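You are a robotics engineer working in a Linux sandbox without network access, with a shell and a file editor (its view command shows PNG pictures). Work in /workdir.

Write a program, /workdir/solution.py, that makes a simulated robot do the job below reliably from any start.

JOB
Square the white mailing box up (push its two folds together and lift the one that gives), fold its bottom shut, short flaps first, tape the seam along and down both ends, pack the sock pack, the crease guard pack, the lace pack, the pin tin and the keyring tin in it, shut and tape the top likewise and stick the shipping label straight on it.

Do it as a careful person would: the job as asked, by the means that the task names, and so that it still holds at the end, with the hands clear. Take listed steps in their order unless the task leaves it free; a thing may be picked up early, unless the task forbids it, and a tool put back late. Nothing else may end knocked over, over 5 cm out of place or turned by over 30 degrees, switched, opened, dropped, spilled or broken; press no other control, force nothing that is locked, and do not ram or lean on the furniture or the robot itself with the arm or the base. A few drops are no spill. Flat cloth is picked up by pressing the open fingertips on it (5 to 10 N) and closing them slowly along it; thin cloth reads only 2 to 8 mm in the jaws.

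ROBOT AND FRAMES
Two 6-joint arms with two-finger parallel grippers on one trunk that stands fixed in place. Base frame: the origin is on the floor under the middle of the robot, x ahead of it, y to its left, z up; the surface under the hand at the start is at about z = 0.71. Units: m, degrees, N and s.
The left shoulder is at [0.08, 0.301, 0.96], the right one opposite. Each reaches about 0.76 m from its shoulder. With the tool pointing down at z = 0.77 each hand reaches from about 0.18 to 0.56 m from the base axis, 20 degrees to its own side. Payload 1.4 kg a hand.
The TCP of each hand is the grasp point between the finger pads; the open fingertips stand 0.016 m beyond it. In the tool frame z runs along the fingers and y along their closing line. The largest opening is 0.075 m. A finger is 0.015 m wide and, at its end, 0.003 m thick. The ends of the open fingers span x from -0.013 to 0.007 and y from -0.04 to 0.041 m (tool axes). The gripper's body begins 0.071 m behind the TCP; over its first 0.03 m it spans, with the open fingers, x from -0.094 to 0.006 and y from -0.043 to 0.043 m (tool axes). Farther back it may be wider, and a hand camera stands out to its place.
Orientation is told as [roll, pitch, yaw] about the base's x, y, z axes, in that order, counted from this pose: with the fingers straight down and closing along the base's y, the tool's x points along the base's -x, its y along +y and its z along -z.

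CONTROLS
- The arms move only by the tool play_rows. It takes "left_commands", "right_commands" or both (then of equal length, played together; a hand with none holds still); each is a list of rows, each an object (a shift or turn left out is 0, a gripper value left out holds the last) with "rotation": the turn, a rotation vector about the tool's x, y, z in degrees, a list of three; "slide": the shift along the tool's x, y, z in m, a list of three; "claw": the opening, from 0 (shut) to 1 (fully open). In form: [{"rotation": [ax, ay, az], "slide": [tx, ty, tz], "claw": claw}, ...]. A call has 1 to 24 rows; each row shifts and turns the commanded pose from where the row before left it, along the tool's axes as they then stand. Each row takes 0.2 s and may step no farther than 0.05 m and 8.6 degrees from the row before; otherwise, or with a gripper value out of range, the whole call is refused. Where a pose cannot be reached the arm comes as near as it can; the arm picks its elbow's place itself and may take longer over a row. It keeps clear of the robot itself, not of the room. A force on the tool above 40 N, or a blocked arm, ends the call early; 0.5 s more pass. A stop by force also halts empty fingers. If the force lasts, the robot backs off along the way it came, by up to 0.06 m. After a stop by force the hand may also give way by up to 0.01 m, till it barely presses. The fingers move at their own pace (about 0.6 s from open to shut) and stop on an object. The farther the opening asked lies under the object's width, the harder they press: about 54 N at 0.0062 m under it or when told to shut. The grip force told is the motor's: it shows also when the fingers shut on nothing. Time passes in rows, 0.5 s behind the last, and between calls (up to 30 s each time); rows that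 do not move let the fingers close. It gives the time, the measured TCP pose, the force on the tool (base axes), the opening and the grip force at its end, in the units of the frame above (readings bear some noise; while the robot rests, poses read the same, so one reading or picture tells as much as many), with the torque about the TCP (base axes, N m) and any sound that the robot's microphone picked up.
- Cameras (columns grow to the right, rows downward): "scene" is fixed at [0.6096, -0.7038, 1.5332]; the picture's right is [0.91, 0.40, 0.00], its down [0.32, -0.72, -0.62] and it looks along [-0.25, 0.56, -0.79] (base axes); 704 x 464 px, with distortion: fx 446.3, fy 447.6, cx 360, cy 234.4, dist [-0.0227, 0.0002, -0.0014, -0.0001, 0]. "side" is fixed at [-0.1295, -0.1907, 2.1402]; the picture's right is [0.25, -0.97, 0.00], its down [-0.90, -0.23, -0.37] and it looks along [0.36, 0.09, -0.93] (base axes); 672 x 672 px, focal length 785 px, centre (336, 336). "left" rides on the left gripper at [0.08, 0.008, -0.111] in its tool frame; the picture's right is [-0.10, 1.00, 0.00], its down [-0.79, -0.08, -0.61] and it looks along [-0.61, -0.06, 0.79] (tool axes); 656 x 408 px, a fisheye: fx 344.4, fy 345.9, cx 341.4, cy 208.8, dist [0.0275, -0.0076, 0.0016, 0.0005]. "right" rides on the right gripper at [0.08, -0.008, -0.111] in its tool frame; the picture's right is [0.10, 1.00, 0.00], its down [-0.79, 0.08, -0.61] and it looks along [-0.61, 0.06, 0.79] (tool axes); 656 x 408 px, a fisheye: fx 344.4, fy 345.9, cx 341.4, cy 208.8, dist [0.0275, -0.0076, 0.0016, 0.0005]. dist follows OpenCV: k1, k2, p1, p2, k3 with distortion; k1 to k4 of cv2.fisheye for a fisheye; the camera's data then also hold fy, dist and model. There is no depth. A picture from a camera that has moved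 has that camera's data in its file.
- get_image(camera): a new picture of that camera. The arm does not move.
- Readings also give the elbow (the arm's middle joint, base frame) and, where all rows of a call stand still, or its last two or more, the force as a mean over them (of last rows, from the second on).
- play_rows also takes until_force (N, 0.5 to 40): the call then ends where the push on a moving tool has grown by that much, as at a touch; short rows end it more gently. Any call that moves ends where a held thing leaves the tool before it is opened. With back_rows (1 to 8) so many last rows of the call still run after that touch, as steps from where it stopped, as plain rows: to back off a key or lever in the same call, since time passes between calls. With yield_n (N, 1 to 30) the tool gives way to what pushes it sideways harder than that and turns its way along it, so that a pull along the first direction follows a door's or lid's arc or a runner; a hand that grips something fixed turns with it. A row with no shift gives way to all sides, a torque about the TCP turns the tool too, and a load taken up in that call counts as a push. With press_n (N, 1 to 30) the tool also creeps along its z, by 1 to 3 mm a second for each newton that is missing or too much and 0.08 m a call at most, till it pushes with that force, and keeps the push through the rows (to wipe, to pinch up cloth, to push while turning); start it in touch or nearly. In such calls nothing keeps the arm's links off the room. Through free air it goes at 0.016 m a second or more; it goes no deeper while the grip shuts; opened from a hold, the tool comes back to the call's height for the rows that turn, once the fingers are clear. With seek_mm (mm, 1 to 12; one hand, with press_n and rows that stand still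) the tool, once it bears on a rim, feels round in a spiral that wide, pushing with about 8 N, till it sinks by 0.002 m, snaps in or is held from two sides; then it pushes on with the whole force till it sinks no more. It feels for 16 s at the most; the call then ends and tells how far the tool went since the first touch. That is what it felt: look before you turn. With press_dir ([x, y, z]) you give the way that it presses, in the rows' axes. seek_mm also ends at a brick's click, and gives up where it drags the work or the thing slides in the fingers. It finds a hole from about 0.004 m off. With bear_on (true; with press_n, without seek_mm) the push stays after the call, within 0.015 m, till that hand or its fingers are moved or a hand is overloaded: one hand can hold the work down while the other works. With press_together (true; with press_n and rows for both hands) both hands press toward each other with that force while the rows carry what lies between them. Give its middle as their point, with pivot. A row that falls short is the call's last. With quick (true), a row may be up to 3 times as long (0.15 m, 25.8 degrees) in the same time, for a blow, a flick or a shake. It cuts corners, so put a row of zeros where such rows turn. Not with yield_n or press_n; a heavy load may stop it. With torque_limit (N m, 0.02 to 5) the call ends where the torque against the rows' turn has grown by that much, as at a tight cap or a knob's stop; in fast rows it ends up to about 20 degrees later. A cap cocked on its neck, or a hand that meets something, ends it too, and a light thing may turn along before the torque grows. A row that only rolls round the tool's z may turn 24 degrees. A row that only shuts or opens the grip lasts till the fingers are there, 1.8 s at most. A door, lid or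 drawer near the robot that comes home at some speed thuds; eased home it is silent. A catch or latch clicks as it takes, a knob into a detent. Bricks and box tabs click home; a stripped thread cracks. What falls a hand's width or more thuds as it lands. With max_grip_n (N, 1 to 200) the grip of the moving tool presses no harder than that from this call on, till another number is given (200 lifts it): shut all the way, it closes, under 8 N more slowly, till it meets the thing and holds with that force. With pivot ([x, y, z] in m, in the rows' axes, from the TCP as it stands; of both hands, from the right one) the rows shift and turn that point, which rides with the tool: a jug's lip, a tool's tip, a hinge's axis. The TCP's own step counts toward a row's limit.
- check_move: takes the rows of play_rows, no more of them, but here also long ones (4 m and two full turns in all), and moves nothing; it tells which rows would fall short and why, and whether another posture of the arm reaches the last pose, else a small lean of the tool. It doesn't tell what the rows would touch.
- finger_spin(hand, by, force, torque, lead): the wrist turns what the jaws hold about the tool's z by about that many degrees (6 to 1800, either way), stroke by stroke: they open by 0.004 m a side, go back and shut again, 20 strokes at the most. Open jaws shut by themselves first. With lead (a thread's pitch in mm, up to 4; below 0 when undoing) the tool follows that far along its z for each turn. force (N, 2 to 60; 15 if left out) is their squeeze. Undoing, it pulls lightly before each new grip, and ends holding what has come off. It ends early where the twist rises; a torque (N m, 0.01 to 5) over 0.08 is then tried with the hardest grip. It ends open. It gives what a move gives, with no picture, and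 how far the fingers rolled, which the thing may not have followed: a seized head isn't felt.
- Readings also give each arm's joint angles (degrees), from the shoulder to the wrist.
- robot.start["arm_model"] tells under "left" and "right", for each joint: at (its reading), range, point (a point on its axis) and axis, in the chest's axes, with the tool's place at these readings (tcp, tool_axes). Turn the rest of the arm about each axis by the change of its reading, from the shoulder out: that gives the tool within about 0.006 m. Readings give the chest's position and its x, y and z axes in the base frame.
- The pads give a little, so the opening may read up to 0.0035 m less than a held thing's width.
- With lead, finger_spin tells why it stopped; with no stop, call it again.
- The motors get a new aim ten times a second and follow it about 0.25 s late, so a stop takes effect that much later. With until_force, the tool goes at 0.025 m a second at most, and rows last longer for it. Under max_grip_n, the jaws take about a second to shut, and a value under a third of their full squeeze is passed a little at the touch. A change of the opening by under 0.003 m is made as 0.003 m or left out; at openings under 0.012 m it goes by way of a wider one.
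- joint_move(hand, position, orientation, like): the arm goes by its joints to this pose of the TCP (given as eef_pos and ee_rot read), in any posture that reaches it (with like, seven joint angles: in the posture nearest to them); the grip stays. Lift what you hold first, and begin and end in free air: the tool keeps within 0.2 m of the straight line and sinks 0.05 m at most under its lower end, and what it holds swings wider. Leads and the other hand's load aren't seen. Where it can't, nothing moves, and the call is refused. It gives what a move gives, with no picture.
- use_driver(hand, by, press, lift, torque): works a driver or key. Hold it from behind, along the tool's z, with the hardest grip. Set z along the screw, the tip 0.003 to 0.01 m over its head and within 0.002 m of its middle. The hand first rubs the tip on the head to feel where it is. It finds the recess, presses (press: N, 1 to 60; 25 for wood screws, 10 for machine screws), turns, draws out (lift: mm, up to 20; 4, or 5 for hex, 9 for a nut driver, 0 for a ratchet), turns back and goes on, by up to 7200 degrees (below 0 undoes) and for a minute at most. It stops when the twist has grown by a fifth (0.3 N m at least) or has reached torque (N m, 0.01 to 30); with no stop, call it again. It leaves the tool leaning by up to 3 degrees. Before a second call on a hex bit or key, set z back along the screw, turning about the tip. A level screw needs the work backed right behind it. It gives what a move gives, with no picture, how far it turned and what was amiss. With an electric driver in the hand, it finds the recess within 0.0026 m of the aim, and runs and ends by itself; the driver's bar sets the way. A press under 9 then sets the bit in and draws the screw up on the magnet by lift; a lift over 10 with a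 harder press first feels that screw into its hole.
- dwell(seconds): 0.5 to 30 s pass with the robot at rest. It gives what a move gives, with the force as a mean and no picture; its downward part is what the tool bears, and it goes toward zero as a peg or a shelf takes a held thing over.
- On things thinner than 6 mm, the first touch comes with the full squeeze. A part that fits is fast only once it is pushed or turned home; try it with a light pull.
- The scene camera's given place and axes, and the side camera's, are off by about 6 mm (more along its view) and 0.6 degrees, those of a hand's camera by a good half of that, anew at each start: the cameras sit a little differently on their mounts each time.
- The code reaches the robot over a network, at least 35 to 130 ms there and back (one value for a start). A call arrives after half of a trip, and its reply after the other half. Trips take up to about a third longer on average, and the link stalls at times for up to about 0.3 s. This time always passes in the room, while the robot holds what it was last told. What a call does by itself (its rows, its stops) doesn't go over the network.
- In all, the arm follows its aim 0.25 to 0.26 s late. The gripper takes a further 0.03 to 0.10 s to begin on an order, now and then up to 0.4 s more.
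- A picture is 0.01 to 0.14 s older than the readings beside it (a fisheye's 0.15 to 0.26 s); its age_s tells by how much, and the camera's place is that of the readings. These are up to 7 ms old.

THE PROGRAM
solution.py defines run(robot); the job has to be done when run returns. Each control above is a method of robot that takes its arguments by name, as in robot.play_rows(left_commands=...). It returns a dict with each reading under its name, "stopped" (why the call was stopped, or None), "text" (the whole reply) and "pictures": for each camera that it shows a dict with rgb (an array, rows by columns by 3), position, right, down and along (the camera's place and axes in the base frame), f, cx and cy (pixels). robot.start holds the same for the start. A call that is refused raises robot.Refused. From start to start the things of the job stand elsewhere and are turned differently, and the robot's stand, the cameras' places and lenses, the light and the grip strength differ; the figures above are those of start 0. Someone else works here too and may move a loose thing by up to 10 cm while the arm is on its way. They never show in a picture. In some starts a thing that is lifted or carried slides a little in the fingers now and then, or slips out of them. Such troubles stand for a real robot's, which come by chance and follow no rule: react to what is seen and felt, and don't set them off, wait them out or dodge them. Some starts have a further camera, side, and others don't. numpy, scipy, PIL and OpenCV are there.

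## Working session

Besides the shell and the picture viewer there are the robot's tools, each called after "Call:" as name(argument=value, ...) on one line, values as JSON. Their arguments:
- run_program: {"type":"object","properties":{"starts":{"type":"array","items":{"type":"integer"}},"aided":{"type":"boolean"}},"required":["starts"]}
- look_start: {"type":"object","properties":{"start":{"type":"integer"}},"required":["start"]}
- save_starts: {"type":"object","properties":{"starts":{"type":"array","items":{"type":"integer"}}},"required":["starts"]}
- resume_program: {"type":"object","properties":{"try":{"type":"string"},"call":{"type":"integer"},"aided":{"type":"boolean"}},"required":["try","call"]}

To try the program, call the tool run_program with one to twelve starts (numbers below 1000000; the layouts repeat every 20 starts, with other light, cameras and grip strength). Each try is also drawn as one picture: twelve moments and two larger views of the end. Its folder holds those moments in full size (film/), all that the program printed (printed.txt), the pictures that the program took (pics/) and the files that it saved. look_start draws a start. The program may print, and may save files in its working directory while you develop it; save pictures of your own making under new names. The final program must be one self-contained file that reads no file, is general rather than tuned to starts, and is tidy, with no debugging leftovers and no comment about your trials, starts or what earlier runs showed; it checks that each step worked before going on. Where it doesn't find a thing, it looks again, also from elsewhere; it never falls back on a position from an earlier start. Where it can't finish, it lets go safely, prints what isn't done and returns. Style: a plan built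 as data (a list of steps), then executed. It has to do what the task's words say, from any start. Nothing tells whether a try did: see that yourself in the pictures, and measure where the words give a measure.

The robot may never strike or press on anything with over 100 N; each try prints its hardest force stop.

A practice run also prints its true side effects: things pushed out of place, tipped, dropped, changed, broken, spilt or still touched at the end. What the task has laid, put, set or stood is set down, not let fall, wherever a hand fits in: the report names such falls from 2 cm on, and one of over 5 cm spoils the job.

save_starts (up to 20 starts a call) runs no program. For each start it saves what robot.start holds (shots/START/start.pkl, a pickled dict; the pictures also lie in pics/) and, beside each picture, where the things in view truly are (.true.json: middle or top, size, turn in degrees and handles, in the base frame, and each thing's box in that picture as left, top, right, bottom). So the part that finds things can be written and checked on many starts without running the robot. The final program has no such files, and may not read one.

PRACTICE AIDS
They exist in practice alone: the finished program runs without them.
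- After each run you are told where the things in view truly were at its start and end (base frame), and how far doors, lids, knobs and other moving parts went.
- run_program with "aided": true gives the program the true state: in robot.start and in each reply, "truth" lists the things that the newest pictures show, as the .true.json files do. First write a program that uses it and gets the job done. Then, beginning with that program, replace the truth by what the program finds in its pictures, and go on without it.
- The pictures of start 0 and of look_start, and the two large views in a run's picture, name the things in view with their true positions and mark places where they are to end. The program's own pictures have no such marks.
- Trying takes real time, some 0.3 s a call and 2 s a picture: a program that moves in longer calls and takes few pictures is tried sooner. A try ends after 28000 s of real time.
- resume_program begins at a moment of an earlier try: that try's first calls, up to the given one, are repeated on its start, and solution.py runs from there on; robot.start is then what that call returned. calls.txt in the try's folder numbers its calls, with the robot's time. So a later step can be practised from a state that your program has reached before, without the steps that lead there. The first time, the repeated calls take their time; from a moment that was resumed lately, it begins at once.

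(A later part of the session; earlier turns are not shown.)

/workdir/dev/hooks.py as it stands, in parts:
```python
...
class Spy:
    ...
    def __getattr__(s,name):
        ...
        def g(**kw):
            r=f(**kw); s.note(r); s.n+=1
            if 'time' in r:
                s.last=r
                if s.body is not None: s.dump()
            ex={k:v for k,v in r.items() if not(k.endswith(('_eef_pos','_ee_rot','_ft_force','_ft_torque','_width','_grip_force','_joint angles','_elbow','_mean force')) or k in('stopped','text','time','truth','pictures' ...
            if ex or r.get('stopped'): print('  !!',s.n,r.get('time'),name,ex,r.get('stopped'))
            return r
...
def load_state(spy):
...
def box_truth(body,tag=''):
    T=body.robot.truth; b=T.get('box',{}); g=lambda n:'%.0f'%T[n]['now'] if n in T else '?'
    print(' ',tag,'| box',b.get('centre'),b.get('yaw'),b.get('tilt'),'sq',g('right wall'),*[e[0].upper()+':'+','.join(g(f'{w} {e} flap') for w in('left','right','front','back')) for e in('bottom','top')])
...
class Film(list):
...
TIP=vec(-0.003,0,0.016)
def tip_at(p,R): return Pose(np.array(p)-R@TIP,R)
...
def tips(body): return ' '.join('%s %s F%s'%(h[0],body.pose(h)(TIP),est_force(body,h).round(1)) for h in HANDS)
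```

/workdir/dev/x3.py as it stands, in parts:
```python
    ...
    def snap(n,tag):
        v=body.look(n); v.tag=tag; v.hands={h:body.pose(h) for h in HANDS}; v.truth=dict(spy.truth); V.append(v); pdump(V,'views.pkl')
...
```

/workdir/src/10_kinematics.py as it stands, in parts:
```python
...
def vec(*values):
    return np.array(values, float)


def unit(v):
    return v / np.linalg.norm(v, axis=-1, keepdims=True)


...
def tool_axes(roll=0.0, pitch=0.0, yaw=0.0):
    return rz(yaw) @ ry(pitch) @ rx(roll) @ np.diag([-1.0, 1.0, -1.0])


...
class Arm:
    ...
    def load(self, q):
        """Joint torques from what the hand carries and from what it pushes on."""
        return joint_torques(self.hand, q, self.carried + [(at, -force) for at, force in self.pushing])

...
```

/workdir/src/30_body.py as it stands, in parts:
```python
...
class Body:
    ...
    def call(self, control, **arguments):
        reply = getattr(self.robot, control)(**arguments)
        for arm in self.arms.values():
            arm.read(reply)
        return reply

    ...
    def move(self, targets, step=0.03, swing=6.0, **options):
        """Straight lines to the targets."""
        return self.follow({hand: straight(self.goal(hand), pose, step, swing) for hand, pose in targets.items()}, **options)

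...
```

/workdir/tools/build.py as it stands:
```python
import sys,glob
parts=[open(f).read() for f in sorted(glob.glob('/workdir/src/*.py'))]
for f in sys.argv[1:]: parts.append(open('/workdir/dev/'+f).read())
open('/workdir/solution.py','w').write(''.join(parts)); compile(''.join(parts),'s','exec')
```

View /workdir/view/a.png

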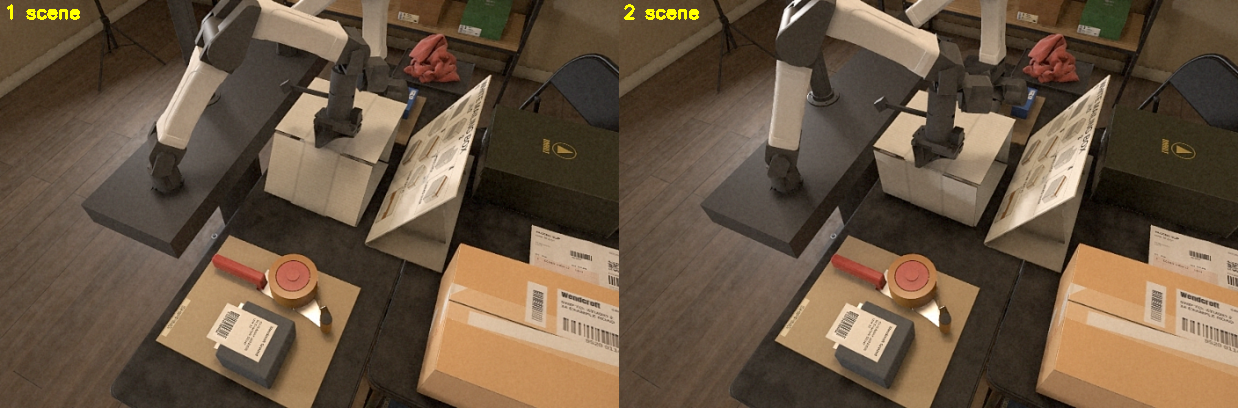

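```bash
cd /workdir && sed -i "s/g=lambda n:'%.0f'%T\[n\]\['now'\] if n in T else '?'/g=lambda n:'%.0f'%T['box '+n]['now'] if 'box '+n in T else '?'/; s/or 'allow a turn' in k/or 'allow a turn' in k or k=='stops so far'/" dev/hooks.py && cat > dev/x5.py <<'EOF'
def run(robot):
    spy=Spy(robot); body,extra=load_state(spy); snap=Film(body); L,R=body.arms['left'],body.arms['right']
    x=0.325; snap('scene')
    def go(h,F,tl,tr):
        l=vec(x,0.158,0.712); p=l+vec(0,-np.sqrt(0.418**2-h*h),h); d=unit(l-p)
        L.pushing=[(TIP,-F*d[1]*Y)]; R.pushing=[(TIP,F*d)]
        body.move({'left':tip_at(l,tool_axes(-tl,0,0)),'right':tip_at(p,tool_axes(tr,0,0))},step=0.006,swing=2,rest=2); return '%.1f'%spy.truth['box right wall']['now']
    go(0,6,28,0); go(0.03,6,28,0); print(tips(body))
    for tl,tr in ((28,0),(28,10),(28,20),(20,20),(12,20),(12,10),(12,0),(0,0)):
        out=[]
        for F in (6,12,17,22,27):
            out.append(go(0.03,F,tl,tr))
            if float(out[-1])>5: break
        print(tl,tr,out,tips(body),spy.truth['box']['tilt'],go(0.03,6,tl,tr)); 
    snap('right'); snap('left')
EOF
python3 tools/build.py hooks.py x5.py
```

```text
(no output)
```

Call:
resume_program(try="010_start0", call=49, aided=true)

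```text
start 0: the program ran to its end; ended at 108 s after 25 calls; force stops 0; side effects: prize carton back is still touched; prize carton left is still touched; picture: runs/011_start0/film.png
truly, at the start (base frame, m): white mailing box middle [0.335, 0.035, 0.712], turned -90.0 degrees; sock pack middle [0.445, 0.37, 0.735], turned -90.0 degrees; white mailing box inside top [0.29, 0.035, 0.798], turned -90.0 degrees; crease guard pack middle [0.35, 0.375, 0.733], turned -90.0 degrees; lace pack middle [0.26, 0.38, 0.729], turned -90.0 degrees; pin tin middle [0.405, 0.25, 0.729], turned -90.0 degrees; keyring tin middle [0.29, 0.255, 0.727], turned -90.0 degrees; shipping label middle [0.37, -0.512, 0.791], turned -90.0 degrees; prize board middle [0.35, 0.325, 0.713], turned -90.0 degrees; white mailing box back bottom flap middle [0.241, -0.135, 0.722], turned to 0.0 degrees (shut 90.0, open 0.0); white mailing box front bottom flap middle [0.241, 0.035, 0.712], turned to 0.0 degrees (shut 90.0, open 0.0); white mailing box left bottom flap middle [0.245, 0.07, 0.719], turned to 0.0 degrees (shut 90.0, open 0.0); white mailing box back wall middle [0.335, -0.135, 0.722], turned to 178.0 degrees (shut 90.0, open 0.0); white mailing box left wall middle [0.335, 0.07, 0.719], turned to 2.0 degrees (shut 90.0, open 0.0); white mailing box right bottom flap middle [0.245, -0.17, 0.715], turned to -0.0 degrees (shut 90.0, open 0.0); white mailing box right wall middle [0.335, -0.17, 0.715], turned to 2.0 degrees (shut 90.0, open 0.0)
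truly, at the end (base frame, m): white mailing box middle [0.338, 0.035, 0.716], turned -90.0 degrees; sock pack middle [0.445, 0.37, 0.735], turned -90.0 degrees; white mailing box inside top [0.293, 0.038, 0.803], turned -90.0 degrees; crease guard pack middle [0.35, 0.375, 0.733], turned -90.0 degrees; lace pack middle [0.26, 0.38, 0.729], turned -90.0 degrees; pin tin middle [0.405, 0.25, 0.729], turned -90.0 degrees; keyring tin middle [0.29, 0.255, 0.727], turned -90.0 degrees; shipping label middle [0.37, -0.512, 0.791], turned -90.0 degrees; white mailing box left wall middle [0.338, 0.071, 0.73], turned to 7.5 degrees (shut 90.0, open 0.0); white mailing box right wall middle [0.337, -0.169, 0.735], turned to 7.5 degrees (shut 90.0, open 0.0); white mailing box left bottom flap middle [0.248, 0.071, 0.73], turned to -0.0 degrees (shut 90.0, open 0.0); white mailing box right bottom flap middle [0.247, -0.169, 0.735], turned to -0.0 degrees (shut 90.0, open 0.0); red tape gun middle [0.363, -0.365, 0.745], turned 0.0 degrees; white mailing box back wall middle [0.337, -0.133, 0.749], turned to 172.5 degrees (shut 90.0, open 0.0); white mailing box left top flap middle [0.428, 0.071, 0.73], turned to -0.0 degrees (shut 90.0, open 0.0); white mailing box right top flap middle [0.427, -0.169, 0.735], turned to -0.0 degrees (shut 90.0, open 0.0)
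truly, parts that move: white mailing box back bottom flap turns from 90 (shut) to 0 (open) degrees: 0 at the start, 0 to 0 on the way, 0 at the end; white mailing box front bottom flap turns from 90 (shut) to 0 (open) degrees: 0 at the start, 0 to 0 on the way, 0 at the end; white mailing box left bottom flap turns from 90 (shut) to 0 (open) degrees: 0 at the start, 0 to 0 on the way, -0 at the end; white mailing box back wall turns from 90 (shut) to 0 (open) degrees: 178 at the start, 166.4 to 178 on the way, 172.5 at the end; white mailing box left wall turns from 90 (shut) to 0 (open) degrees: 2 at the start, 2 to 13.6 on the way, 7.5 at the end; white mailing box right bottom flap turns from 90 (shut) to 0 (open) degrees: -0 at the start, -0 to -0 on the way, -0 at the end; white mailing box right wall turns from 90 (shut) to 0 (open) degrees: 2 at the start, 2 to 13.6 on the way, 7.5 at the end; white mailing box left top flap turns from 90 (shut) to 0 (open) degrees: 0 at the start, 0 to 0 on the way, -0 at the end
== RESUMED 49
l [0.325 0.158 0.712] F[-0.  -6.9 -0.4] r [ 0.328 -0.257  0.743] F[0.3 6.5 5.8]
28 0 ['2.0', '2.0', '2.0', '2.2', '13.6'] l [0.324 0.16  0.71 ] F[  0.2 -27.1   2.3] r [ 0.329 -0.259  0.746] F[ 0.8 27.7  2. ] 0 12.4
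28 10 ['8.1'] l [0.325 0.157 0.712] F[-0.5 -5.6 -1.4] r [ 0.329 -0.254  0.745] F[0.6 4.9 1.9] 2 8.1
28 20 ['7.5'] l [0.325 0.157 0.711] F[-0.5 -5.6 -1.3] r [ 0.326 -0.254  0.742] F[0.6 3.7 4.3] 2 7.5
20 20 ['7.5'] l [0.324 0.156 0.712] F[-0.6 -6.2 -2.3] r [ 0.327 -0.255  0.743] F[0.4 4.4 3.1] 2 7.5
12 20 ['7.5'] l [0.324 0.156 0.712] F[-0.3 -5.7 -0.9] r [ 0.327 -0.255  0.743] F[0.4 4.4 3.1] 2 7.5
12 10 ['7.5'] l [0.325 0.157 0.712] F[-0.1 -5.6 -0.1] r [ 0.327 -0.256  0.742] F[-0.3  5.9 -2.1] 2 7.5
12 0 ['7.5'] l [0.325 0.158 0.712] F[-0.1 -5.7  0.1] r [ 0.329 -0.256  0.743] F[-0.   5.5  2.5] 2 7.5
0 0 ['7.5'] l [0.327 0.157 0.713] F[-1.  -6.  -3.2] r [ 0.328 -0.257  0.743] F[0.1 5.6 2.4] 2 7.5
```

```bash
cd /workdir && cat > dev/x5.py <<'EOF'
def run(robot):
    spy=Spy(robot); body,extra=load_state(spy); snap=Film(body); L,R=body.arms['left'],body.arms['right']
    x=0.325; snap('scene')
    def go(h,F,tl,tr):
        l=vec(x,0.158,0.712); p=l+vec(0,-np.sqrt(0.418**2-h*h),h); d=unit(l-p)
        L.pushing=[(TIP,-F*d[1]*Y)]; R.pushing=[(TIP,F*d)]
        body.move({'left':tip_at(l,tool_axes(-tl,0,0)),'right':tip_at(p,tool_axes(tr,0,0))},step=0.006,swing=2,rest=2); return '%.1f'%spy.truth['box right wall']['now']
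    for tl,tr in ((28,0),(28,10),(28,20),(28,-10),(20,20),(20,10),(12,20),(12,10),(12,0),(0,10),(0,0),(35,0)):
        go(0.0,5,tl,0); go(-0.003,5,tl,0); out=[go(0.0,5,tl,0),go(0.03,6,tl,0),'|']
        for F in (6,12,15,18,21,24,27,30,33):
            out.append(go(0.03,F,tl,tr))
            if float(out[-1])>5: break
        print(tl,tr,' '.join(out),'F',F); go(0.03,6,tl,tr)
EOF
python3 tools/build.py hooks.py x5.py
```

```text
(no output)
```

Call:
resume_program(try="010_start0", call=49, aided=true)

```text
start 0: the program ran to its end; ended at 367 s after 216 calls; force stops 0; side effects: none; picture: runs/012_start0/film.png
truly, at the start (base frame, m): white mailing box middle [0.335, 0.035, 0.712], turned -90.0 degrees; sock pack middle [0.445, 0.37, 0.735], turned -90.0 degrees; white mailing box inside top [0.29, 0.035, 0.798], turned -90.0 degrees; crease guard pack middle [0.35, 0.375, 0.733], turned -90.0 degrees; lace pack middle [0.26, 0.38, 0.729], turned -90.0 degrees; pin tin middle [0.405, 0.25, 0.729], turned -90.0 degrees; keyring tin middle [0.29, 0.255, 0.727], turned -90.0 degrees; shipping label middle [0.37, -0.512, 0.791], turned -90.0 degrees; prize board middle [0.35, 0.325, 0.713], turned -90.0 degrees; white mailing box back bottom flap middle [0.241, -0.135, 0.722], turned to 0.0 degrees (shut 90.0, open 0.0); white mailing box front bottom flap middle [0.241, 0.035, 0.712], turned to 0.0 degrees (shut 90.0, open 0.0); white mailing box left bottom flap middle [0.245, 0.07, 0.719], turned to 0.0 degrees (shut 90.0, open 0.0); white mailing box back wall middle [0.335, -0.135, 0.722], turned to 178.0 degrees (shut 90.0, open 0.0); white mailing box left wall middle [0.335, 0.07, 0.719], turned to 2.0 degrees (shut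 90.0, open 0.0); white mailing box right bottom flap middle [0.245, -0.17, 0.715], turned to -0.0 degrees (shut 90.0, open 0.0); white mailing box right wall middle [0.335, -0.17, 0.715], turned to 2.0 degrees (shut 90.0, open 0.0)
truly, at the end (base frame, m): white mailing box middle [0.333, -0.005, 0.712], turned -91.0 degrees; sock pack middle [0.445, 0.37, 0.735], turned -90.0 degrees; white mailing box inside top [0.288, -0.004, 0.798], turned -91.0 degrees; crease guard pack middle [0.35, 0.375, 0.733], turned -90.0 degrees; lace pack middle [0.26, 0.38, 0.729], turned -90.0 degrees; pin tin middle [0.405, 0.25, 0.729], turned -90.0 degrees; keyring tin middle [0.29, 0.255, 0.727], turned -90.0 degrees; shipping label middle [0.37, -0.512, 0.791], turned -90.0 degrees; white mailing box right wall middle [0.33, -0.21, 0.715], turned to 2.0 degrees (shut 90.0, open 0.0); white mailing box back wall middle [0.33, -0.174, 0.722], turned to 178.0 degrees (shut 90.0, open 0.0); white mailing box right bottom flap middle [0.24, -0.208, 0.715], turned to 0.0 degrees (shut 90.0, open 0.0); white mailing box back top flap middle [0.424, -0.176, 0.721], turned to 0.1 degrees (shut 90.0, open 0.0); white mailing box left wall middle [0.333, 0.031, 0.719], turned to 2.0 degrees (shut 90.0, open 0.0); white mailing box back bottom flap middle [0.237, -0.173, 0.722], turned to 0.1 degrees (shut 90.0, open 0.0); white mailing box left bottom flap middle [0.243, 0.032, 0.719], turned to -0.0 degrees (shut 90.0, open 0.0); red tape gun middle [0.363, -0.365, 0.745], turned 0.0 degrees
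truly, parts that move: white mailing box back bottom flap turns from 90 (shut) to 0 (open) degrees: 0 at the start, 0 to 0.1 on the way, 0.1 at the end; white mailing box front bottom flap turns from 90 (shut) to 0 (open) degrees: 0 at the start, 0 to 0.2 on the way, 0.2 at the end; white mailing box left bottom flap turns from 90 (shut) to 0 (open) degrees: 0 at the start, -0.1 to 0 on the way, -0 at the end; white mailing box back wall turns from 90 (shut) to 0 (open) degrees: 178 at the start, 166.8 to 178 on the way, 178 at the end; white mailing box left wall turns from 90 (shut) to 0 (open) degrees: 2 at the start, 2 to 13.2 on the way, 2 at the end; white mailing box right bottom flap turns from 90 (shut) to 0 (open) degrees: -0 at the start, -0.1 to -0 on the way, 0 at the end; white mailing box right wall turns from 90 (shut) to 0 (open) degrees: 2 at the start, 2 to 13.2 on the way, 2 at the end; white mailing box right top flap turns from 90 (shut) to 0 (open) degrees: -0 at the start, -0.1 to 0.3 on the way, 0 at the end
g outside); the commanded pose is now the measured one'} stopped in row 3 (right hand): the arm was blocked (hand on something outside); the commanded pose is now the measured one
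  !! 155 215.4 play_rows {'stopped in row 8 (right hand)': 'the arm was blocked (hand on something outside); the commanded pose is now the measured one'} stopped in row 8 (right hand): the arm was blocked (hand on something outside); the commanded pose is now the measured one
20 10 2.0 2.0 | 2.0 2.0 2.0 2.0 2.0 2.0 2.0 2.0 2.0 F 33
  !! 172 238.8 play_rows {'stopped in row 3 (left hand)': 'the arm was blocked (hand on something outside); the commanded pose is now the measured one'} stopped in row 3 (left hand): the arm was blocked (hand on something outside); the commanded pose is now the measured one
  !! 177 244.6 play_rows {'stopped in row 8 (right hand)': 'the arm was blocked (hand on something outside); the commanded pose is now the measured one'} stopped in row 8 (right hand): the arm was blocked (hand on something outside); the commanded pose is now the measured one
12 20 2.0 2.0 | 2.0 2.0 2.0 2.0 2.0 2.0 2.0 2.0 2.0 F 33
  !! 194 267.9 play_rows {'stopped in row 3 (right hand)': 'the arm was blocked (hand on something outside); the commanded pose is now the measured one'} stopped in row 3 (right hand): the arm was blocked (hand on something outside); the commanded pose is now the measured one
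  !! 199 273.5 play_rows {'stopped in row 8 (right hand)': 'the arm was blocked (hand on something outside); the commanded pose is now the measured one'} stopped in row 8 (right hand): the arm was blocked (hand on something outside); the commanded pose is now the measured one
12 10 2.0 2.0 | 2.0 2.0 2.0 2.0 2.0 2.0 2.0 2.0 2.0 F 33
12 0 2.0 2.0 | 2.0 2.0 2.0 2.0 2.0 11.3 F 24
  !! 226 310.8 play_rows {'stopped in row 3 (right hand)': 'the arm was blocked (hand on something outside); the commanded pose is now the measured one'} stopped in row 3 (right hand): the arm was blocked (hand on something outside); the commanded pose is now the measured one
  !! 231 316.6 play_rows {'stopped in row 8 (right hand)': 'the arm was blocked (hand on something outside); the commanded pose is now the measured one'} stopped in row 8 (right hand): the arm was blocked (hand on something outside); the commanded pose is now the measured one
0 10 2.0 2.0 | 2.0 2.0 2.0 2.0 2.0 2.0 2.0 2.0 2.0 F 33
0 0 2.0 2.0 | 2.0 2.0 2.0 2.0 2.0 2.0 2.0 2.0 2.0 F 33
35 0 2.0 2.0 | 2.0 2.0 2.0 2.0 2.0 2.0 2.0 2.0 2.0 F 33
```

```bash
cd /workdir; cut -c1-130 runs/012_start0/printed.txt | head -20
```

```text
== RESUMED 49
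28 0 2.0 2.0 | 2.0 2.0 2.0 2.0 2.0 13.2 F 24
  !! 73 105.7 play_rows {'stopped in row 3 (right hand)': 'the arm was blocked (hand on something outside); the commanded pose is 
  !! 78 111.3 play_rows {'stopped in row 8 (right hand)': 'the arm was blocked (hand on something outside); the commanded pose is 
28 10 2.0 2.0 | 2.0 2.0 2.0 2.0 2.0 2.0 2.0 2.0 2.0 F 33
  !! 95 134.7 play_rows {'stopped in row 3 (right hand)': 'the arm was blocked (hand on something outside); the commanded pose is 
  !! 100 140.3 play_rows {'stopped in row 7 (right hand)': 'the arm was blocked (hand on something outside); the commanded pose is
28 20 2.0 2.0 | 2.0 2.0 2.0 2.0 2.0 2.0 2.0 2.0 2.0 F 33
28 -10 2.0 2.0 | 2.0 2.0 2.0 2.0 2.0 11.5 F 24
  !! 128 180.9 play_rows {'stopped in row 3 (right hand)': 'the arm was blocked (hand on something outside); the commanded pose is
  !! 133 186.6 play_rows {'stopped in row 8 (right hand)': 'the arm was blocked (hand on something outside); the commanded pose is
20 20 2.0 2.0 | 2.0 2.0 2.0 2.0 2.0 2.0 2.0 2.0 2.0 F 33
  !! 150 209.7 play_rows {'stopped in row 3 (right hand)': 'the arm was blocked (hand on something outside); the commanded pose is
  !! 155 215.4 play_rows {'stopped in row 8 (right hand)': 'the arm was blocked (hand on something outside); the commanded pose is
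20 10 2.0 2.0 | 2.0 2.0 2.0 2.0 2.0 2.0 2.0 2.0 2.0 F 33
  !! 172 238.8 play_rows {'stopped in row 3 (left hand)': 'the arm was blocked (hand on something outside); the commanded pose is 
  !! 177 244.6 play_rows {'stopped in row 8 (right hand)': 'the arm was blocked (hand on something outside); the commanded pose is
12 20 2.0 2.0 | 2.0 2.0 2.0 2.0 2.0 2.0 2.0 2.0 2.0 F 33
  !! 194 267.9 play_rows {'stopped in row 3 (right hand)': 'the arm was blocked (hand on something outside); the commanded pose is
  !! 199 273.5 play_rows {'stopped in row 8 (right hand)': 'the arm was blocked (hand on something outside); the commanded pose is
```

```bash
cd /workdir
cat > dev/x5.py <<'EOF'
def run(robot):
    spy=Spy(robot); body,extra=load_state(spy); snap=Film(body); L,R=body.arms['left'],body.arms['right']
    x=0.325; snap('scene')
    def go(h,F,tl,tr):
        l=vec(x,0.158,0.712); p=l+vec(0,-np.sqrt(0.418**2-h*h),h); d=unit(l-p)
        L.pushing=[(TIP,-F*d[1]*Y)]; R.pushing=[(TIP,F*d)]
        body.move({'left':tip_at(l,tool_axes(-tl,0,0)),'right':tip_at(p,tool_axes(tr,0,0))},step=0.006,swing=2,rest=1); return '%.1f'%spy.truth['box right wall']['now']
    for F,seq in ((15,[(25,t) for t in range(-6,20,2)]),(15,[(25,t) for t in range(18,-8,-2)]),(15,[(t,0) for t in range(26,-4,-2)]),(10,[(25,t) for t in range(-6,20,2)]),(10,[(t,0) for t in range(26,-4,-2)])):
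        tl,tr=seq[0]
        go(0.0,5,tl,0); go(-0.002,5,tl,0); out=[go(0.0,5,tl,0),go(0.03,6,tl,0),go(0.03,6,tl,tr),go(0.03,F,tl,tr),'|']
        for tl,tr in seq:
            out.append(go(0.03,F,tl,tr))
            if float(out[-1])>5: break
        print(F,seq[0],' '.join(out),'at',tl,tr); go(0.03,6,tl,tr)
EOF
python3 tools/build.py hooks.py x5.py
```

```text
(no output)
```

Call:
resume_program(try="010_start0", call=49, aided=true)

```text
start 0: the program ran to its end; ended at 200 s after 105 calls; force stops 0; side effects: prize carton back is still touched; prize carton left is still touched; picture: runs/013_start0/film.png
truly, at the start (base frame, m): white mailing box middle [0.335, 0.035, 0.712], turned -90.0 degrees; sock pack middle [0.445, 0.37, 0.735], turned -90.0 degrees; white mailing box inside top [0.29, 0.035, 0.798], turned -90.0 degrees; crease guard pack middle [0.35, 0.375, 0.733], turned -90.0 degrees; lace pack middle [0.26, 0.38, 0.729], turned -90.0 degrees; pin tin middle [0.405, 0.25, 0.729], turned -90.0 degrees; keyring tin middle [0.29, 0.255, 0.727], turned -90.0 degrees; shipping label middle [0.37, -0.512, 0.791], turned -90.0 degrees; prize board middle [0.35, 0.325, 0.713], turned -90.0 degrees; white mailing box back bottom flap middle [0.241, -0.135, 0.722], turned to 0.0 degrees (shut 90.0, open 0.0); white mailing box front bottom flap middle [0.241, 0.035, 0.712], turned to 0.0 degrees (shut 90.0, open 0.0); white mailing box left bottom flap middle [0.245, 0.07, 0.719], turned to 0.0 degrees (shut 90.0, open 0.0); white mailing box back wall middle [0.335, -0.135, 0.722], turned to 178.0 degrees (shut 90.0, open 0.0); white mailing box left wall middle [0.335, 0.07, 0.719], turned to 2.0 degrees (shut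 90.0, open 0.0); white mailing box right bottom flap middle [0.245, -0.17, 0.715], turned to -0.0 degrees (shut 90.0, open 0.0); white mailing box right wall middle [0.335, -0.17, 0.715], turned to 2.0 degrees (shut 90.0, open 0.0)
truly, at the end (base frame, m): white mailing box middle [0.338, 0.037, 0.721], turned -90.0 degrees; sock pack middle [0.445, 0.37, 0.735], turned -90.0 degrees; white mailing box inside top [0.293, 0.043, 0.808], turned -90.0 degrees; crease guard pack middle [0.35, 0.375, 0.733], turned -90.0 degrees; lace pack middle [0.26, 0.38, 0.729], turned -90.0 degrees; pin tin middle [0.405, 0.25, 0.729], turned -90.0 degrees; keyring tin middle [0.29, 0.255, 0.727], turned -90.0 degrees; shipping label middle [0.37, -0.512, 0.791], turned -90.0 degrees; white mailing box left wall middle [0.337, 0.072, 0.725], turned to 2.1 degrees (shut 90.0, open 0.0); white mailing box right wall middle [0.338, -0.168, 0.74], turned to 2.1 degrees (shut 90.0, open 0.0); white mailing box left bottom flap middle [0.248, 0.072, 0.725], turned to 0.0 degrees (shut 90.0, open 0.0); white mailing box right bottom flap middle [0.248, -0.168, 0.74], turned to -0.0 degrees (shut 90.0, open 0.0); red tape gun middle [0.363, -0.365, 0.745], turned 0.0 degrees; white mailing box back wall middle [0.338, -0.132, 0.744], turned to 177.9 degrees (shut 90.0, open 0.0); white mailing box left top flap middle [0.427, 0.073, 0.725], turned to 0.0 degrees (shut 90.0, open 0.0); white mailing box right top flap middle [0.428, -0.167, 0.74], turned to 0.0 degrees (shut 90.0, open 0.0)
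truly, parts that move: white mailing box back bottom flap turns from 90 (shut) to 0 (open) degrees: 0 at the start, 0 to 0 on the way, 0 at the end; white mailing box front bottom flap turns from 90 (shut) to 0 (open) degrees: 0 at the start, 0 to 0 on the way, 0 at the end; white mailing box left bottom flap turns from 90 (shut) to 0 (open) degrees: 0 at the start, 0 to 0 on the way, 0 at the end; white mailing box back wall turns from 90 (shut) to 0 (open) degrees: 178 at the start, 177.9 to 178 on the way, 177.9 at the end; white mailing box left wall turns from 90 (shut) to 0 (open) degrees: 2 at the start, 2 to 2.1 on the way, 2.1 at the end; white mailing box right bottom flap turns from 90 (shut) to 0 (open) degrees: -0 at the start, -0 to -0 on the way, -0 at the end; white mailing box right wall turns from 90 (shut) to 0 (open) degrees: 2 at the start, 2 to 2.1 on the way, 2.1 at the end; white mailing box right top flap turns from 90 (shut) to 0 (open) degrees: -0 at the start, -0 to -0 on the way, 0 at the end
== RESUMED 49
15 (25, -6) 2.0 2.0 2.0 2.0 | 2.0 2.0 2.0 2.0 2.0 2.0 2.0 2.0 2.0 2.0 2.0 2.0 2.0 at 25 18
15 (25, 18) 2.0 2.0 2.0 2.0 | 2.0 2.0 2.0 2.0 2.0 2.0 2.0 2.0 2.0 2.0 2.0 2.0 2.0 at 25 -6
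15 (26, 0) 2.0 2.0 2.0 2.0 | 2.0 2.0 2.0 2.0 2.0 2.0 2.0 2.0 2.0 2.0 2.1 2.1 2.1 2.1 2.1 at -2 0
10 (25, -6) 2.0 2.0 2.0 2.0 | 2.0 2.0 2.0 2.0 2.0 2.0 2.0 2.0 2.0 2.0 2.0 2.0 2.0 at 25 18
10 (26, 0) 2.0 2.0 2.0 2.0 | 2.0 2.0 2.0 2.0 2.0 2.0 2.0 2.0 2.0 2.0 2.0 2.1 2.1 2.1 2.1 at -2 0
```

```bash
cd /workdir && cat > dev/x5.py <<'EOF'
def run(robot):
    spy=Spy(robot); body,extra=load_state(spy); snap=Film(body); L,R=body.arms['left'],body.arms['right']
    x=0.325; snap('scene')
    def go(h,F,tl,tr,rest=1):
        l=vec(x,0.158,0.712); p=l+vec(0,-np.sqrt(0.418**2-h*h),h); d=unit(l-p)
        L.pushing=[(TIP,-F*d[1]*Y)]; R.pushing=[(TIP,F*d)]
        body.move({'left':tip_at(l,tool_axes(-tl,0,0)),'right':tip_at(p,tool_axes(tr,0,0))},step=0.006,swing=2,rest=rest); return '%.1f'%spy.truth['box right wall']['now']
    for tl,tr in ((5,0),(0,0),(-8,0),(5,-8),(5,5),(0,5),(-8,10),(25,-20),(25,0)):
        go(0.0,5,tl,0); go(-0.002,5,tl,0); out=[go(0.0,5,tl,0),go(0.03,6,tl,0),go(0.03,6,tl,tr),'|']
        for F in (12,15,17,19,21,23,25,27):
            out.append(go(0.03,F,tl,tr,18))
            if float(out[-1])>5: break
        print(tl,tr,' '.join(out),'F',F,spy.last['left_ft_force'],spy.last['right_ft_force']); go(0.03,6,tl,tr)
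EOF
python3 tools/build.py hooks.py x5.py; python3 - <<'EOF'
import json,glob
for s in range(20):
    T={}
    for f in glob.glob('/workdir/shots/%d/pics/*.true.json'%s):
        t=json.load(open(f))
        for x in (t if isinstance(t,list) else t.get('things',t)): T[x['name'].replace('white mailing ','')]=x
    g=lambda n:(T[n]['centre'],T[n].get('yaw',T[n].get('now'))) if n in T else None
    print(s,g('box'),g('box right wall'),g('red tape gun'),g('prize board'))
EOF
```

```text
0 ([0.335, 0.035, 0.712], -90.0) ([0.335, -0.17, 0.715], 2.0) None ([0.35, 0.325, 0.713], -90.0)
1 ([0.339, -0.001, 0.712], -105.0) ([0.287, -0.199, 0.715], 2.0) None ([0.334, 0.289, 0.713], -93.0)
2 ([0.308, 0.094, 0.712], -96.0) None None None
3 ([0.485, -0.015, 0.712], -90.0) None None ([0.475, 0.312, 0.713], 95.0)
4 ([0.319, 0.042, 0.712], -88.0) None None ([0.35, 0.375, 0.713], -90.0)
5 ([0.338, -0.109, 0.712], -89.0) None None ([0.35, 0.225, 0.713], -90.0)
6 ([0.389, 0.144, 0.712], -84.0) ([0.412, -0.06, 0.715], 2.0) None ([0.419, 0.427, 0.713], -94.0)
7 ([0.465, -0.11, 0.712], -87.0) ([0.477, -0.315, 0.715], 2.0) ([0.502, -0.473, 0.745], 0.0) None
8 ([0.338, 0.072, 0.712], -81.0) None None None
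9 ([0.442, 0.037, 0.712], -102.0) ([0.399, -0.164, 0.715], 2.0) ([0.474, -0.332, 0.745], -4.0) ([0.418, 0.39, 0.713], -3.0)
10 ([0.381, -0.056, 0.712], -95.0) ([0.364, -0.261, 0.715], 2.0) None None
11 ([0.458, 0.039, 0.712], -82.0) ([0.486, -0.165, 0.715], 2.0) None None
12 ([0.231, 0.14, 0.712], -80.0) None None ([0.3, 0.425, 0.713], -90.0)
13 ([0.365, -0.097, 0.712], -89.0) ([0.368, -0.302, 0.715], 2.0) None ([0.337, 0.229, 0.713], -86.0)
14 ([0.294, 0.008, 0.712], -96.0) ([0.272, -0.196, 0.715], 2.0) None ([0.35, 0.275, 0.713], -90.0)
15 ([0.433, -0.039, 0.712], -100.0) ([0.398, -0.242, 0.715], 2.0) None None
16 ([0.335, 0.085, 0.712], -90.0) ([0.335, -0.12, 0.715], 2.0) ([0.363, -0.315, 0.745], 0.0) ([0.35, 0.375, 0.713], -90.0)
17 ([0.481, 0.078, 0.712], -84.0) None ([0.531, -0.318, 0.745], -5.0) ([0.5, 0.375, 0.713], -90.0)
18 ([0.385, 0.135, 0.712], -90.0) ([0.385, -0.07, 0.715], 2.0) None ([0.4, 0.425, 0.713], -90.0)
19 ([0.385, 0.135, 0.712], -90.0) None None None
```

Call:
resume_program(try="010_start0", call=49, aided=true)

```text
start 0: the program ran to its end; ended at 467 s after 129 calls; force stops 0; side effects: none; picture: runs/014_start0/film.png
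truly, at the start (base frame, m): white mailing box middle [0.335, 0.035, 0.712], turned -90.0 degrees; sock pack middle [0.445, 0.37, 0.735], turned -90.0 degrees; white mailing box inside top [0.29, 0.035, 0.798], turned -90.0 degrees; crease guard pack middle [0.35, 0.375, 0.733], turned -90.0 degrees; lace pack middle [0.26, 0.38, 0.729], turned -90.0 degrees; pin tin middle [0.405, 0.25, 0.729], turned -90.0 degrees; keyring tin middle [0.29, 0.255, 0.727], turned -90.0 degrees; shipping label middle [0.37, -0.512, 0.791], turned -90.0 degrees; prize board middle [0.35, 0.325, 0.713], turned -90.0 degrees; white mailing box back bottom flap middle [0.241, -0.135, 0.722], turned to 0.0 degrees (shut 90.0, open 0.0); white mailing box front bottom flap middle [0.241, 0.035, 0.712], turned to 0.0 degrees (shut 90.0, open 0.0); white mailing box left bottom flap middle [0.245, 0.07, 0.719], turned to 0.0 degrees (shut 90.0, open 0.0); white mailing box back wall middle [0.335, -0.135, 0.722], turned to 178.0 degrees (shut 90.0, open 0.0); white mailing box left wall middle [0.335, 0.07, 0.719], turned to 2.0 degrees (shut 90.0, open 0.0); white mailing box right bottom flap middle [0.245, -0.17, 0.715], turned to -0.0 degrees (shut 90.0, open 0.0); white mailing box right wall middle [0.335, -0.17, 0.715], turned to 2.0 degrees (shut 90.0, open 0.0)
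truly, at the end (base frame, m): white mailing box middle [0.347, -0.023, 0.712], turned -91.0 degrees; sock pack middle [0.445, 0.37, 0.735], turned -90.0 degrees; white mailing box inside top [0.302, -0.022, 0.799], turned -91.0 degrees; crease guard pack middle [0.35, 0.375, 0.733], turned -90.0 degrees; lace pack middle [0.26, 0.38, 0.729], turned -90.0 degrees; pin tin middle [0.405, 0.25, 0.729], turned -90.0 degrees; keyring tin middle [0.29, 0.255, 0.727], turned -90.0 degrees; shipping label middle [0.37, -0.512, 0.791], turned -90.0 degrees; white mailing box back wall middle [0.345, -0.192, 0.722], turned to 178.0 degrees (shut 90.0, open 0.0); white mailing box right bottom flap middle [0.255, -0.227, 0.715], turned to 0.0 degrees (shut 90.0, open 0.0); white mailing box back bottom flap middle [0.251, -0.191, 0.722], turned to 0.2 degrees (shut 90.0, open 0.0); white mailing box back top flap middle [0.439, -0.193, 0.722], turned to 0.2 degrees (shut 90.0, open 0.0); white mailing box left wall middle [0.347, 0.013, 0.719], turned to 2.0 degrees (shut 90.0, open 0.0); white mailing box left bottom flap middle [0.257, 0.013, 0.719], turned to 0.1 degrees (shut 90.0, open 0.0); red tape gun middle [0.364, -0.374, 0.745], turned -3.0 degrees; white mailing box left top flap middle [0.437, 0.012, 0.719], turned to 0.1 degrees (shut 90.0, open 0.0)
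truly, parts that move: white mailing box back bottom flap turns from 90 (shut) to 0 (open) degrees: 0 at the start, 0 to 0.2 on the way, 0.2 at the end; white mailing box front bottom flap turns from 90 (shut) to 0 (open) degrees: 0 at the start, 0 to 0 on the way, 0 at the end; white mailing box left bottom flap turns from 90 (shut) to 0 (open) degrees: 0 at the start, 0 to 0.1 on the way, 0.1 at the end; white mailing box back wall turns from 90 (shut) to 0 (open) degrees: 178 at the start, 166.7 to 178 on the way, 178 at the end; white mailing box left wall turns from 90 (shut) to 0 (open) degrees: 2 at the start, 2 to 13.4 on the way, 2 at the end; white mailing box right bottom flap turns from 90 (shut) to 0 (open) degrees: -0 at the start, -0 to -0 on the way, 0 at the end; white mailing box right wall turns from 90 (shut) to 0 (open) degrees: 2 at the start, 2 to 13.3 on the way, 2 at the end; white mailing box right top flap turns from 90 (shut) to 0 (open) degrees: -0 at the start, -0 to 0.1 on the way, 0.1 at the end
== RESUMED 49
5 0 2.0 2.0 2.0 | 2.0 2.0 2.0 2.0 2.0 13.3 F 23 [-3.0, 25.0, 1.5] [-0.5, -24.8, 1.6]
  !! 75 149.2 play_rows {'stopped in row 4 (right hand)': 'the arm was blocked (hand on something outside); the commanded pose is now the measured one'} stopped in row 4 (right hand): the arm was blocked (hand on something outside); the commanded pose is now the measured one
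0 0 2.0 2.0 2.0 | 2.0 2.0 2.0 2.0 2.0 2.0 2.0 2.1 F 27 [-0.2, 0.3, 0.5] [-0.5, 0.7, -0.4]
-8 0 2.0 2.0 2.0 | 2.0 2.0 2.0 2.0 2.0 2.0 2.0 2.0 F 27 [-0.8, 0.8, -2.2] [0.2, -1.2, -1.6]
5 -8 2.0 2.0 2.0 | 2.0 2.0 2.0 2.0 2.0 2.0 2.0 2.0 F 27 [0.2, -0.2, -1.9] [-2.1, -1.0, -0.3]
5 5 2.0 2.0 2.0 | 2.0 2.0 2.0 2.0 2.0 2.0 2.0 2.0 F 27 [1.4, 0.4, -1.5] [0.5, -0.8, -1.5]
0 5 2.0 2.0 2.0 | 2.0 2.0 2.0 2.0 2.0 2.0 2.0 2.0 F 27 [-1.3, 1.6, -1.2] [0.9, -0.2, -1.0]
-8 10 2.0 2.0 2.0 | 2.0 2.0 2.0 2.0 2.0 2.0 2.0 2.0 F 27 [0.4, 0.6, -1.4] [1.0, -0.5, -0.4]
25 -20 2.0 2.0 2.0 | 2.0 2.0 2.0 2.0 2.0 2.0 2.0 2.0 F 27 [-1.1, 0.3, 0.5] [-0.6, -1.1, -0.6]
25 0 2.0 2.0 2.0 | 2.0 2.0 2.0 2.0 2.0 2.0 2.0 2.0 F 27 [-0.9, 0.7, -0.4] [0.6, -0.6, -1.9]
```

```bash
cd /workdir
cat > dev/x5.py <<'EOF'
def run(robot):
    spy=Spy(robot); body,extra=load_state(spy); snap=Film(body); L,R=body.arms['left'],body.arms['right']
    x=0.325; snap('scene')
    def go(h,F,tl,tr,rest=1):
        l=vec(x,0.158,0.712); p=l+vec(0,-np.sqrt(0.418**2-h*h),h); d=unit(l-p)
        L.pushing=[(TIP,-F*d[1]*Y)]; R.pushing=[(TIP,F*d)]
        body.move({'left':tip_at(l,tool_axes(-tl,0,0)),'right':tip_at(p,tool_axes(tr,0,0))},step=0.006,swing=2,rest=rest); return '%.1f'%spy.truth['box right wall']['now']
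    go(0,6,25,0); go(0.03,6,25,0); go(0.03,12,25,0)
    for n in (12,20,30,30):
        r=body.call('play_rows',left_commands=[{}]*15,right_commands=[{}]*15,press_n=n,press_together=True)
        box_truth(body,'%d %s %s %s'%(n,r['left_ft_force'],r['right_ft_force'],tips(body))); print(L.q,R.q,r['time'])
    r=body.call('dwell',seconds=1);  box_truth(body,'%d %s %s %s'%(n,r['left_ft_force'],r['right_ft_force'],tips(body)))
    snap('scene')
EOF
python3 tools/build.py hooks.py x5.py
```

```text
(no output)
```

Call:
resume_program(try="010_start0", call=49, aided=true)

```text
start 0: the program ran to its end; ended at 94 s after 10 calls; force stops 0; side effects: prize carton back is still touched; prize carton left is still touched; picture: runs/015_start0/film.png
truly, at the start (base frame, m): white mailing box middle [0.335, 0.035, 0.712], turned -90.0 degrees; sock pack middle [0.445, 0.37, 0.735], turned -90.0 degrees; white mailing box inside top [0.29, 0.035, 0.798], turned -90.0 degrees; crease guard pack middle [0.35, 0.375, 0.733], turned -90.0 degrees; lace pack middle [0.26, 0.38, 0.729], turned -90.0 degrees; pin tin middle [0.405, 0.25, 0.729], turned -90.0 degrees; keyring tin middle [0.29, 0.255, 0.727], turned -90.0 degrees; shipping label middle [0.37, -0.512, 0.791], turned -90.0 degrees; prize board middle [0.35, 0.325, 0.713], turned -90.0 degrees; white mailing box back bottom flap middle [0.241, -0.135, 0.722], turned to 0.0 degrees (shut 90.0, open 0.0); white mailing box front bottom flap middle [0.241, 0.035, 0.712], turned to 0.0 degrees (shut 90.0, open 0.0); white mailing box left bottom flap middle [0.245, 0.07, 0.719], turned to 0.0 degrees (shut 90.0, open 0.0); white mailing box back wall middle [0.335, -0.135, 0.722], turned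 to 178.0 degrees (shut 90.0, open 0.0); white mailing box left wall middle [0.335, 0.07, 0.719], turned to 2.0 degrees (shut 90.0, open 0.0); white mailing box right bottom flap middle [0.245, -0.17, 0.715], turned to -0.0 degrees (shut 90.0, open 0.0); white mailing box right wall middle [0.335, -0.17, 0.715], turned to 2.0 degrees (shut 90.0, open 0.0)
truly, at the end (base frame, m): white mailing box middle [0.335, 0.034, 0.712], turned -90.0 degrees; sock pack middle [0.445, 0.37, 0.735], turned -90.0 degrees; white mailing box inside top [0.29, 0.034, 0.798], turned -90.0 degrees; crease guard pack middle [0.35, 0.375, 0.733], turned -90.0 degrees; lace pack middle [0.26, 0.38, 0.729], turned -90.0 degrees; pin tin middle [0.405, 0.25, 0.729], turned -90.0 degrees; keyring tin middle [0.29, 0.255, 0.727], turned -90.0 degrees; shipping label middle [0.37, -0.512, 0.791], turned -90.0 degrees; white mailing box left wall middle [0.335, 0.073, 0.738], turned to 15.4 degrees (shut 90.0, open 0.0); white mailing box right wall middle [0.334, -0.169, 0.734], turned to 15.3 degrees (shut 90.0, open 0.0); white mailing box left bottom flap middle [0.245, 0.073, 0.738], turned to 0.0 degrees (shut 90.0, open 0.0); white mailing box right bottom flap middle [0.244, -0.168, 0.734], turned to -0.0 degrees (shut 90.0, open 0.0); white mailing box back wall middle [0.334, -0.13, 0.761], turned to 164.7 degrees (shut 90.0, open 0.0); red tape gun middle [0.363, -0.365, 0.745], turned 0.0 degrees; white mailing box left top flap middle [0.425, 0.072, 0.738], turned to 0.0 degrees (shut 90.0, open 0.0); white mailing box right top flap middle [0.424, -0.169, 0.734], turned to -0.0 degrees (shut 90.0, open 0.0)
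truly, parts that move: white mailing box back bottom flap turns from 90 (shut) to 0 (open) degrees: 0 at the start, 0 to 0 on the way, 0 at the end; white mailing box front bottom flap turns from 90 (shut) to 0 (open) degrees: 0 at the start, 0 to 0 on the way, 0 at the end; white mailing box left bottom flap turns from 90 (shut) to 0 (open) degrees: 0 at the start, 0 to 0 on the way, 0 at the end; white mailing box back wall turns from 90 (shut) to 0 (open) degrees: 178 at the start, 164.7 to 178 on the way, 164.7 at the end; white mailing box left wall turns from 90 (shut) to 0 (open) degrees: 2 at the start, 2 to 15.4 on the way, 15.4 at the end; white mailing box right bottom flap turns from 90 (shut) to 0 (open) degrees: -0 at the start, -0 to -0 on the way, -0 at the end; white mailing box right wall turns from 90 (shut) to 0 (open) degrees: 2 at the start, 2 to 15.3 on the way, 15.3 at the end; white mailing box right top flap turns from 90 (shut) to 0 (open) degrees: -0 at the start, -0 to -0 on the way, -0 at the end
== RESUMED 49
  12 [0.2, 14.1, -4.3] [-0.5, -13.6, -0.8] l [0.324 0.158 0.711] F[  0.2 -12.    2.2] r [ 0.328 -0.258  0.744] F[ 0.6 12.7  4.2] | box [0.336, 0.035, 0.721] -90.0 4 sq 2 B:0,-0,?,? T:0,-0,?,?
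[ 11.9  37.7 126.3  10.5  63.1  15.3] [  7.4  29.1 123.8  27.2  86.6   5.5] 81.7
  20 [-0.6, 21.6, 2.8] [0.0, -20.6, 0.4] l [0.324 0.157 0.711] F[ 1.7 -7.1 13.3] r [ 0.328 -0.257  0.744] F[ 0.9 11.9  7. ] | box [0.336, 0.036, 0.721] -90.0 4 sq 2 B:0,-0,?,? T:0,-0,?,?
[ 13.4  37.1 126.2  10.9  65.9  17.5] [  9.2  29.1 123.7  27.4  89.3   7. ] 85.2
  30 [-0.4, 29.9, 11.9] [-1.1, -27.4, 5.3] l [0.324 0.154 0.709] F[ 7.   2.4 46.6] r [ 0.324 -0.254  0.75 ] F[ -1.7   7.9 -18. ] | box [0.335, 0.034, 0.712] -90.0 0 sq 15 B:0,-0,?,? T:0,-0,?,?
[ 17.7  36.6 124.5  13.5  73.3  22.2] [ 14.   29.1 122.4  30.5  96.4  12. ] 88.8
  30 [-1.6, 33.0, 13.4] [-2.2, -29.7, 6.8] l [0.324 0.154 0.709] F[ 8.7  3.4 55.2] r [ 0.324 -0.254  0.752] F[ -3.6   5.1 -32.2] | box [0.335, 0.034, 0.712] -90.0 0 sq 15 B:0,-0,?,? T:0,-0,?,?
[ 18.9  36.6 123.8  14.6  75.5  23.5] [ 15.4  29.5 121.7  31.6  98.7  13.4] 92.4
  30 [-0.9, 32.8, 12.8] [-3.2, -30.0, 7.5] l [0.323 0.154 0.709] F[ 8.9  3.5 55.9] r [ 0.324 -0.254  0.752] F[ -3.7   5.1 -32.8] | box [0.335, 0.034, 0.712] -90.0 0 sq 15 B:0,-0,?,? T:0,-0,?,?
```

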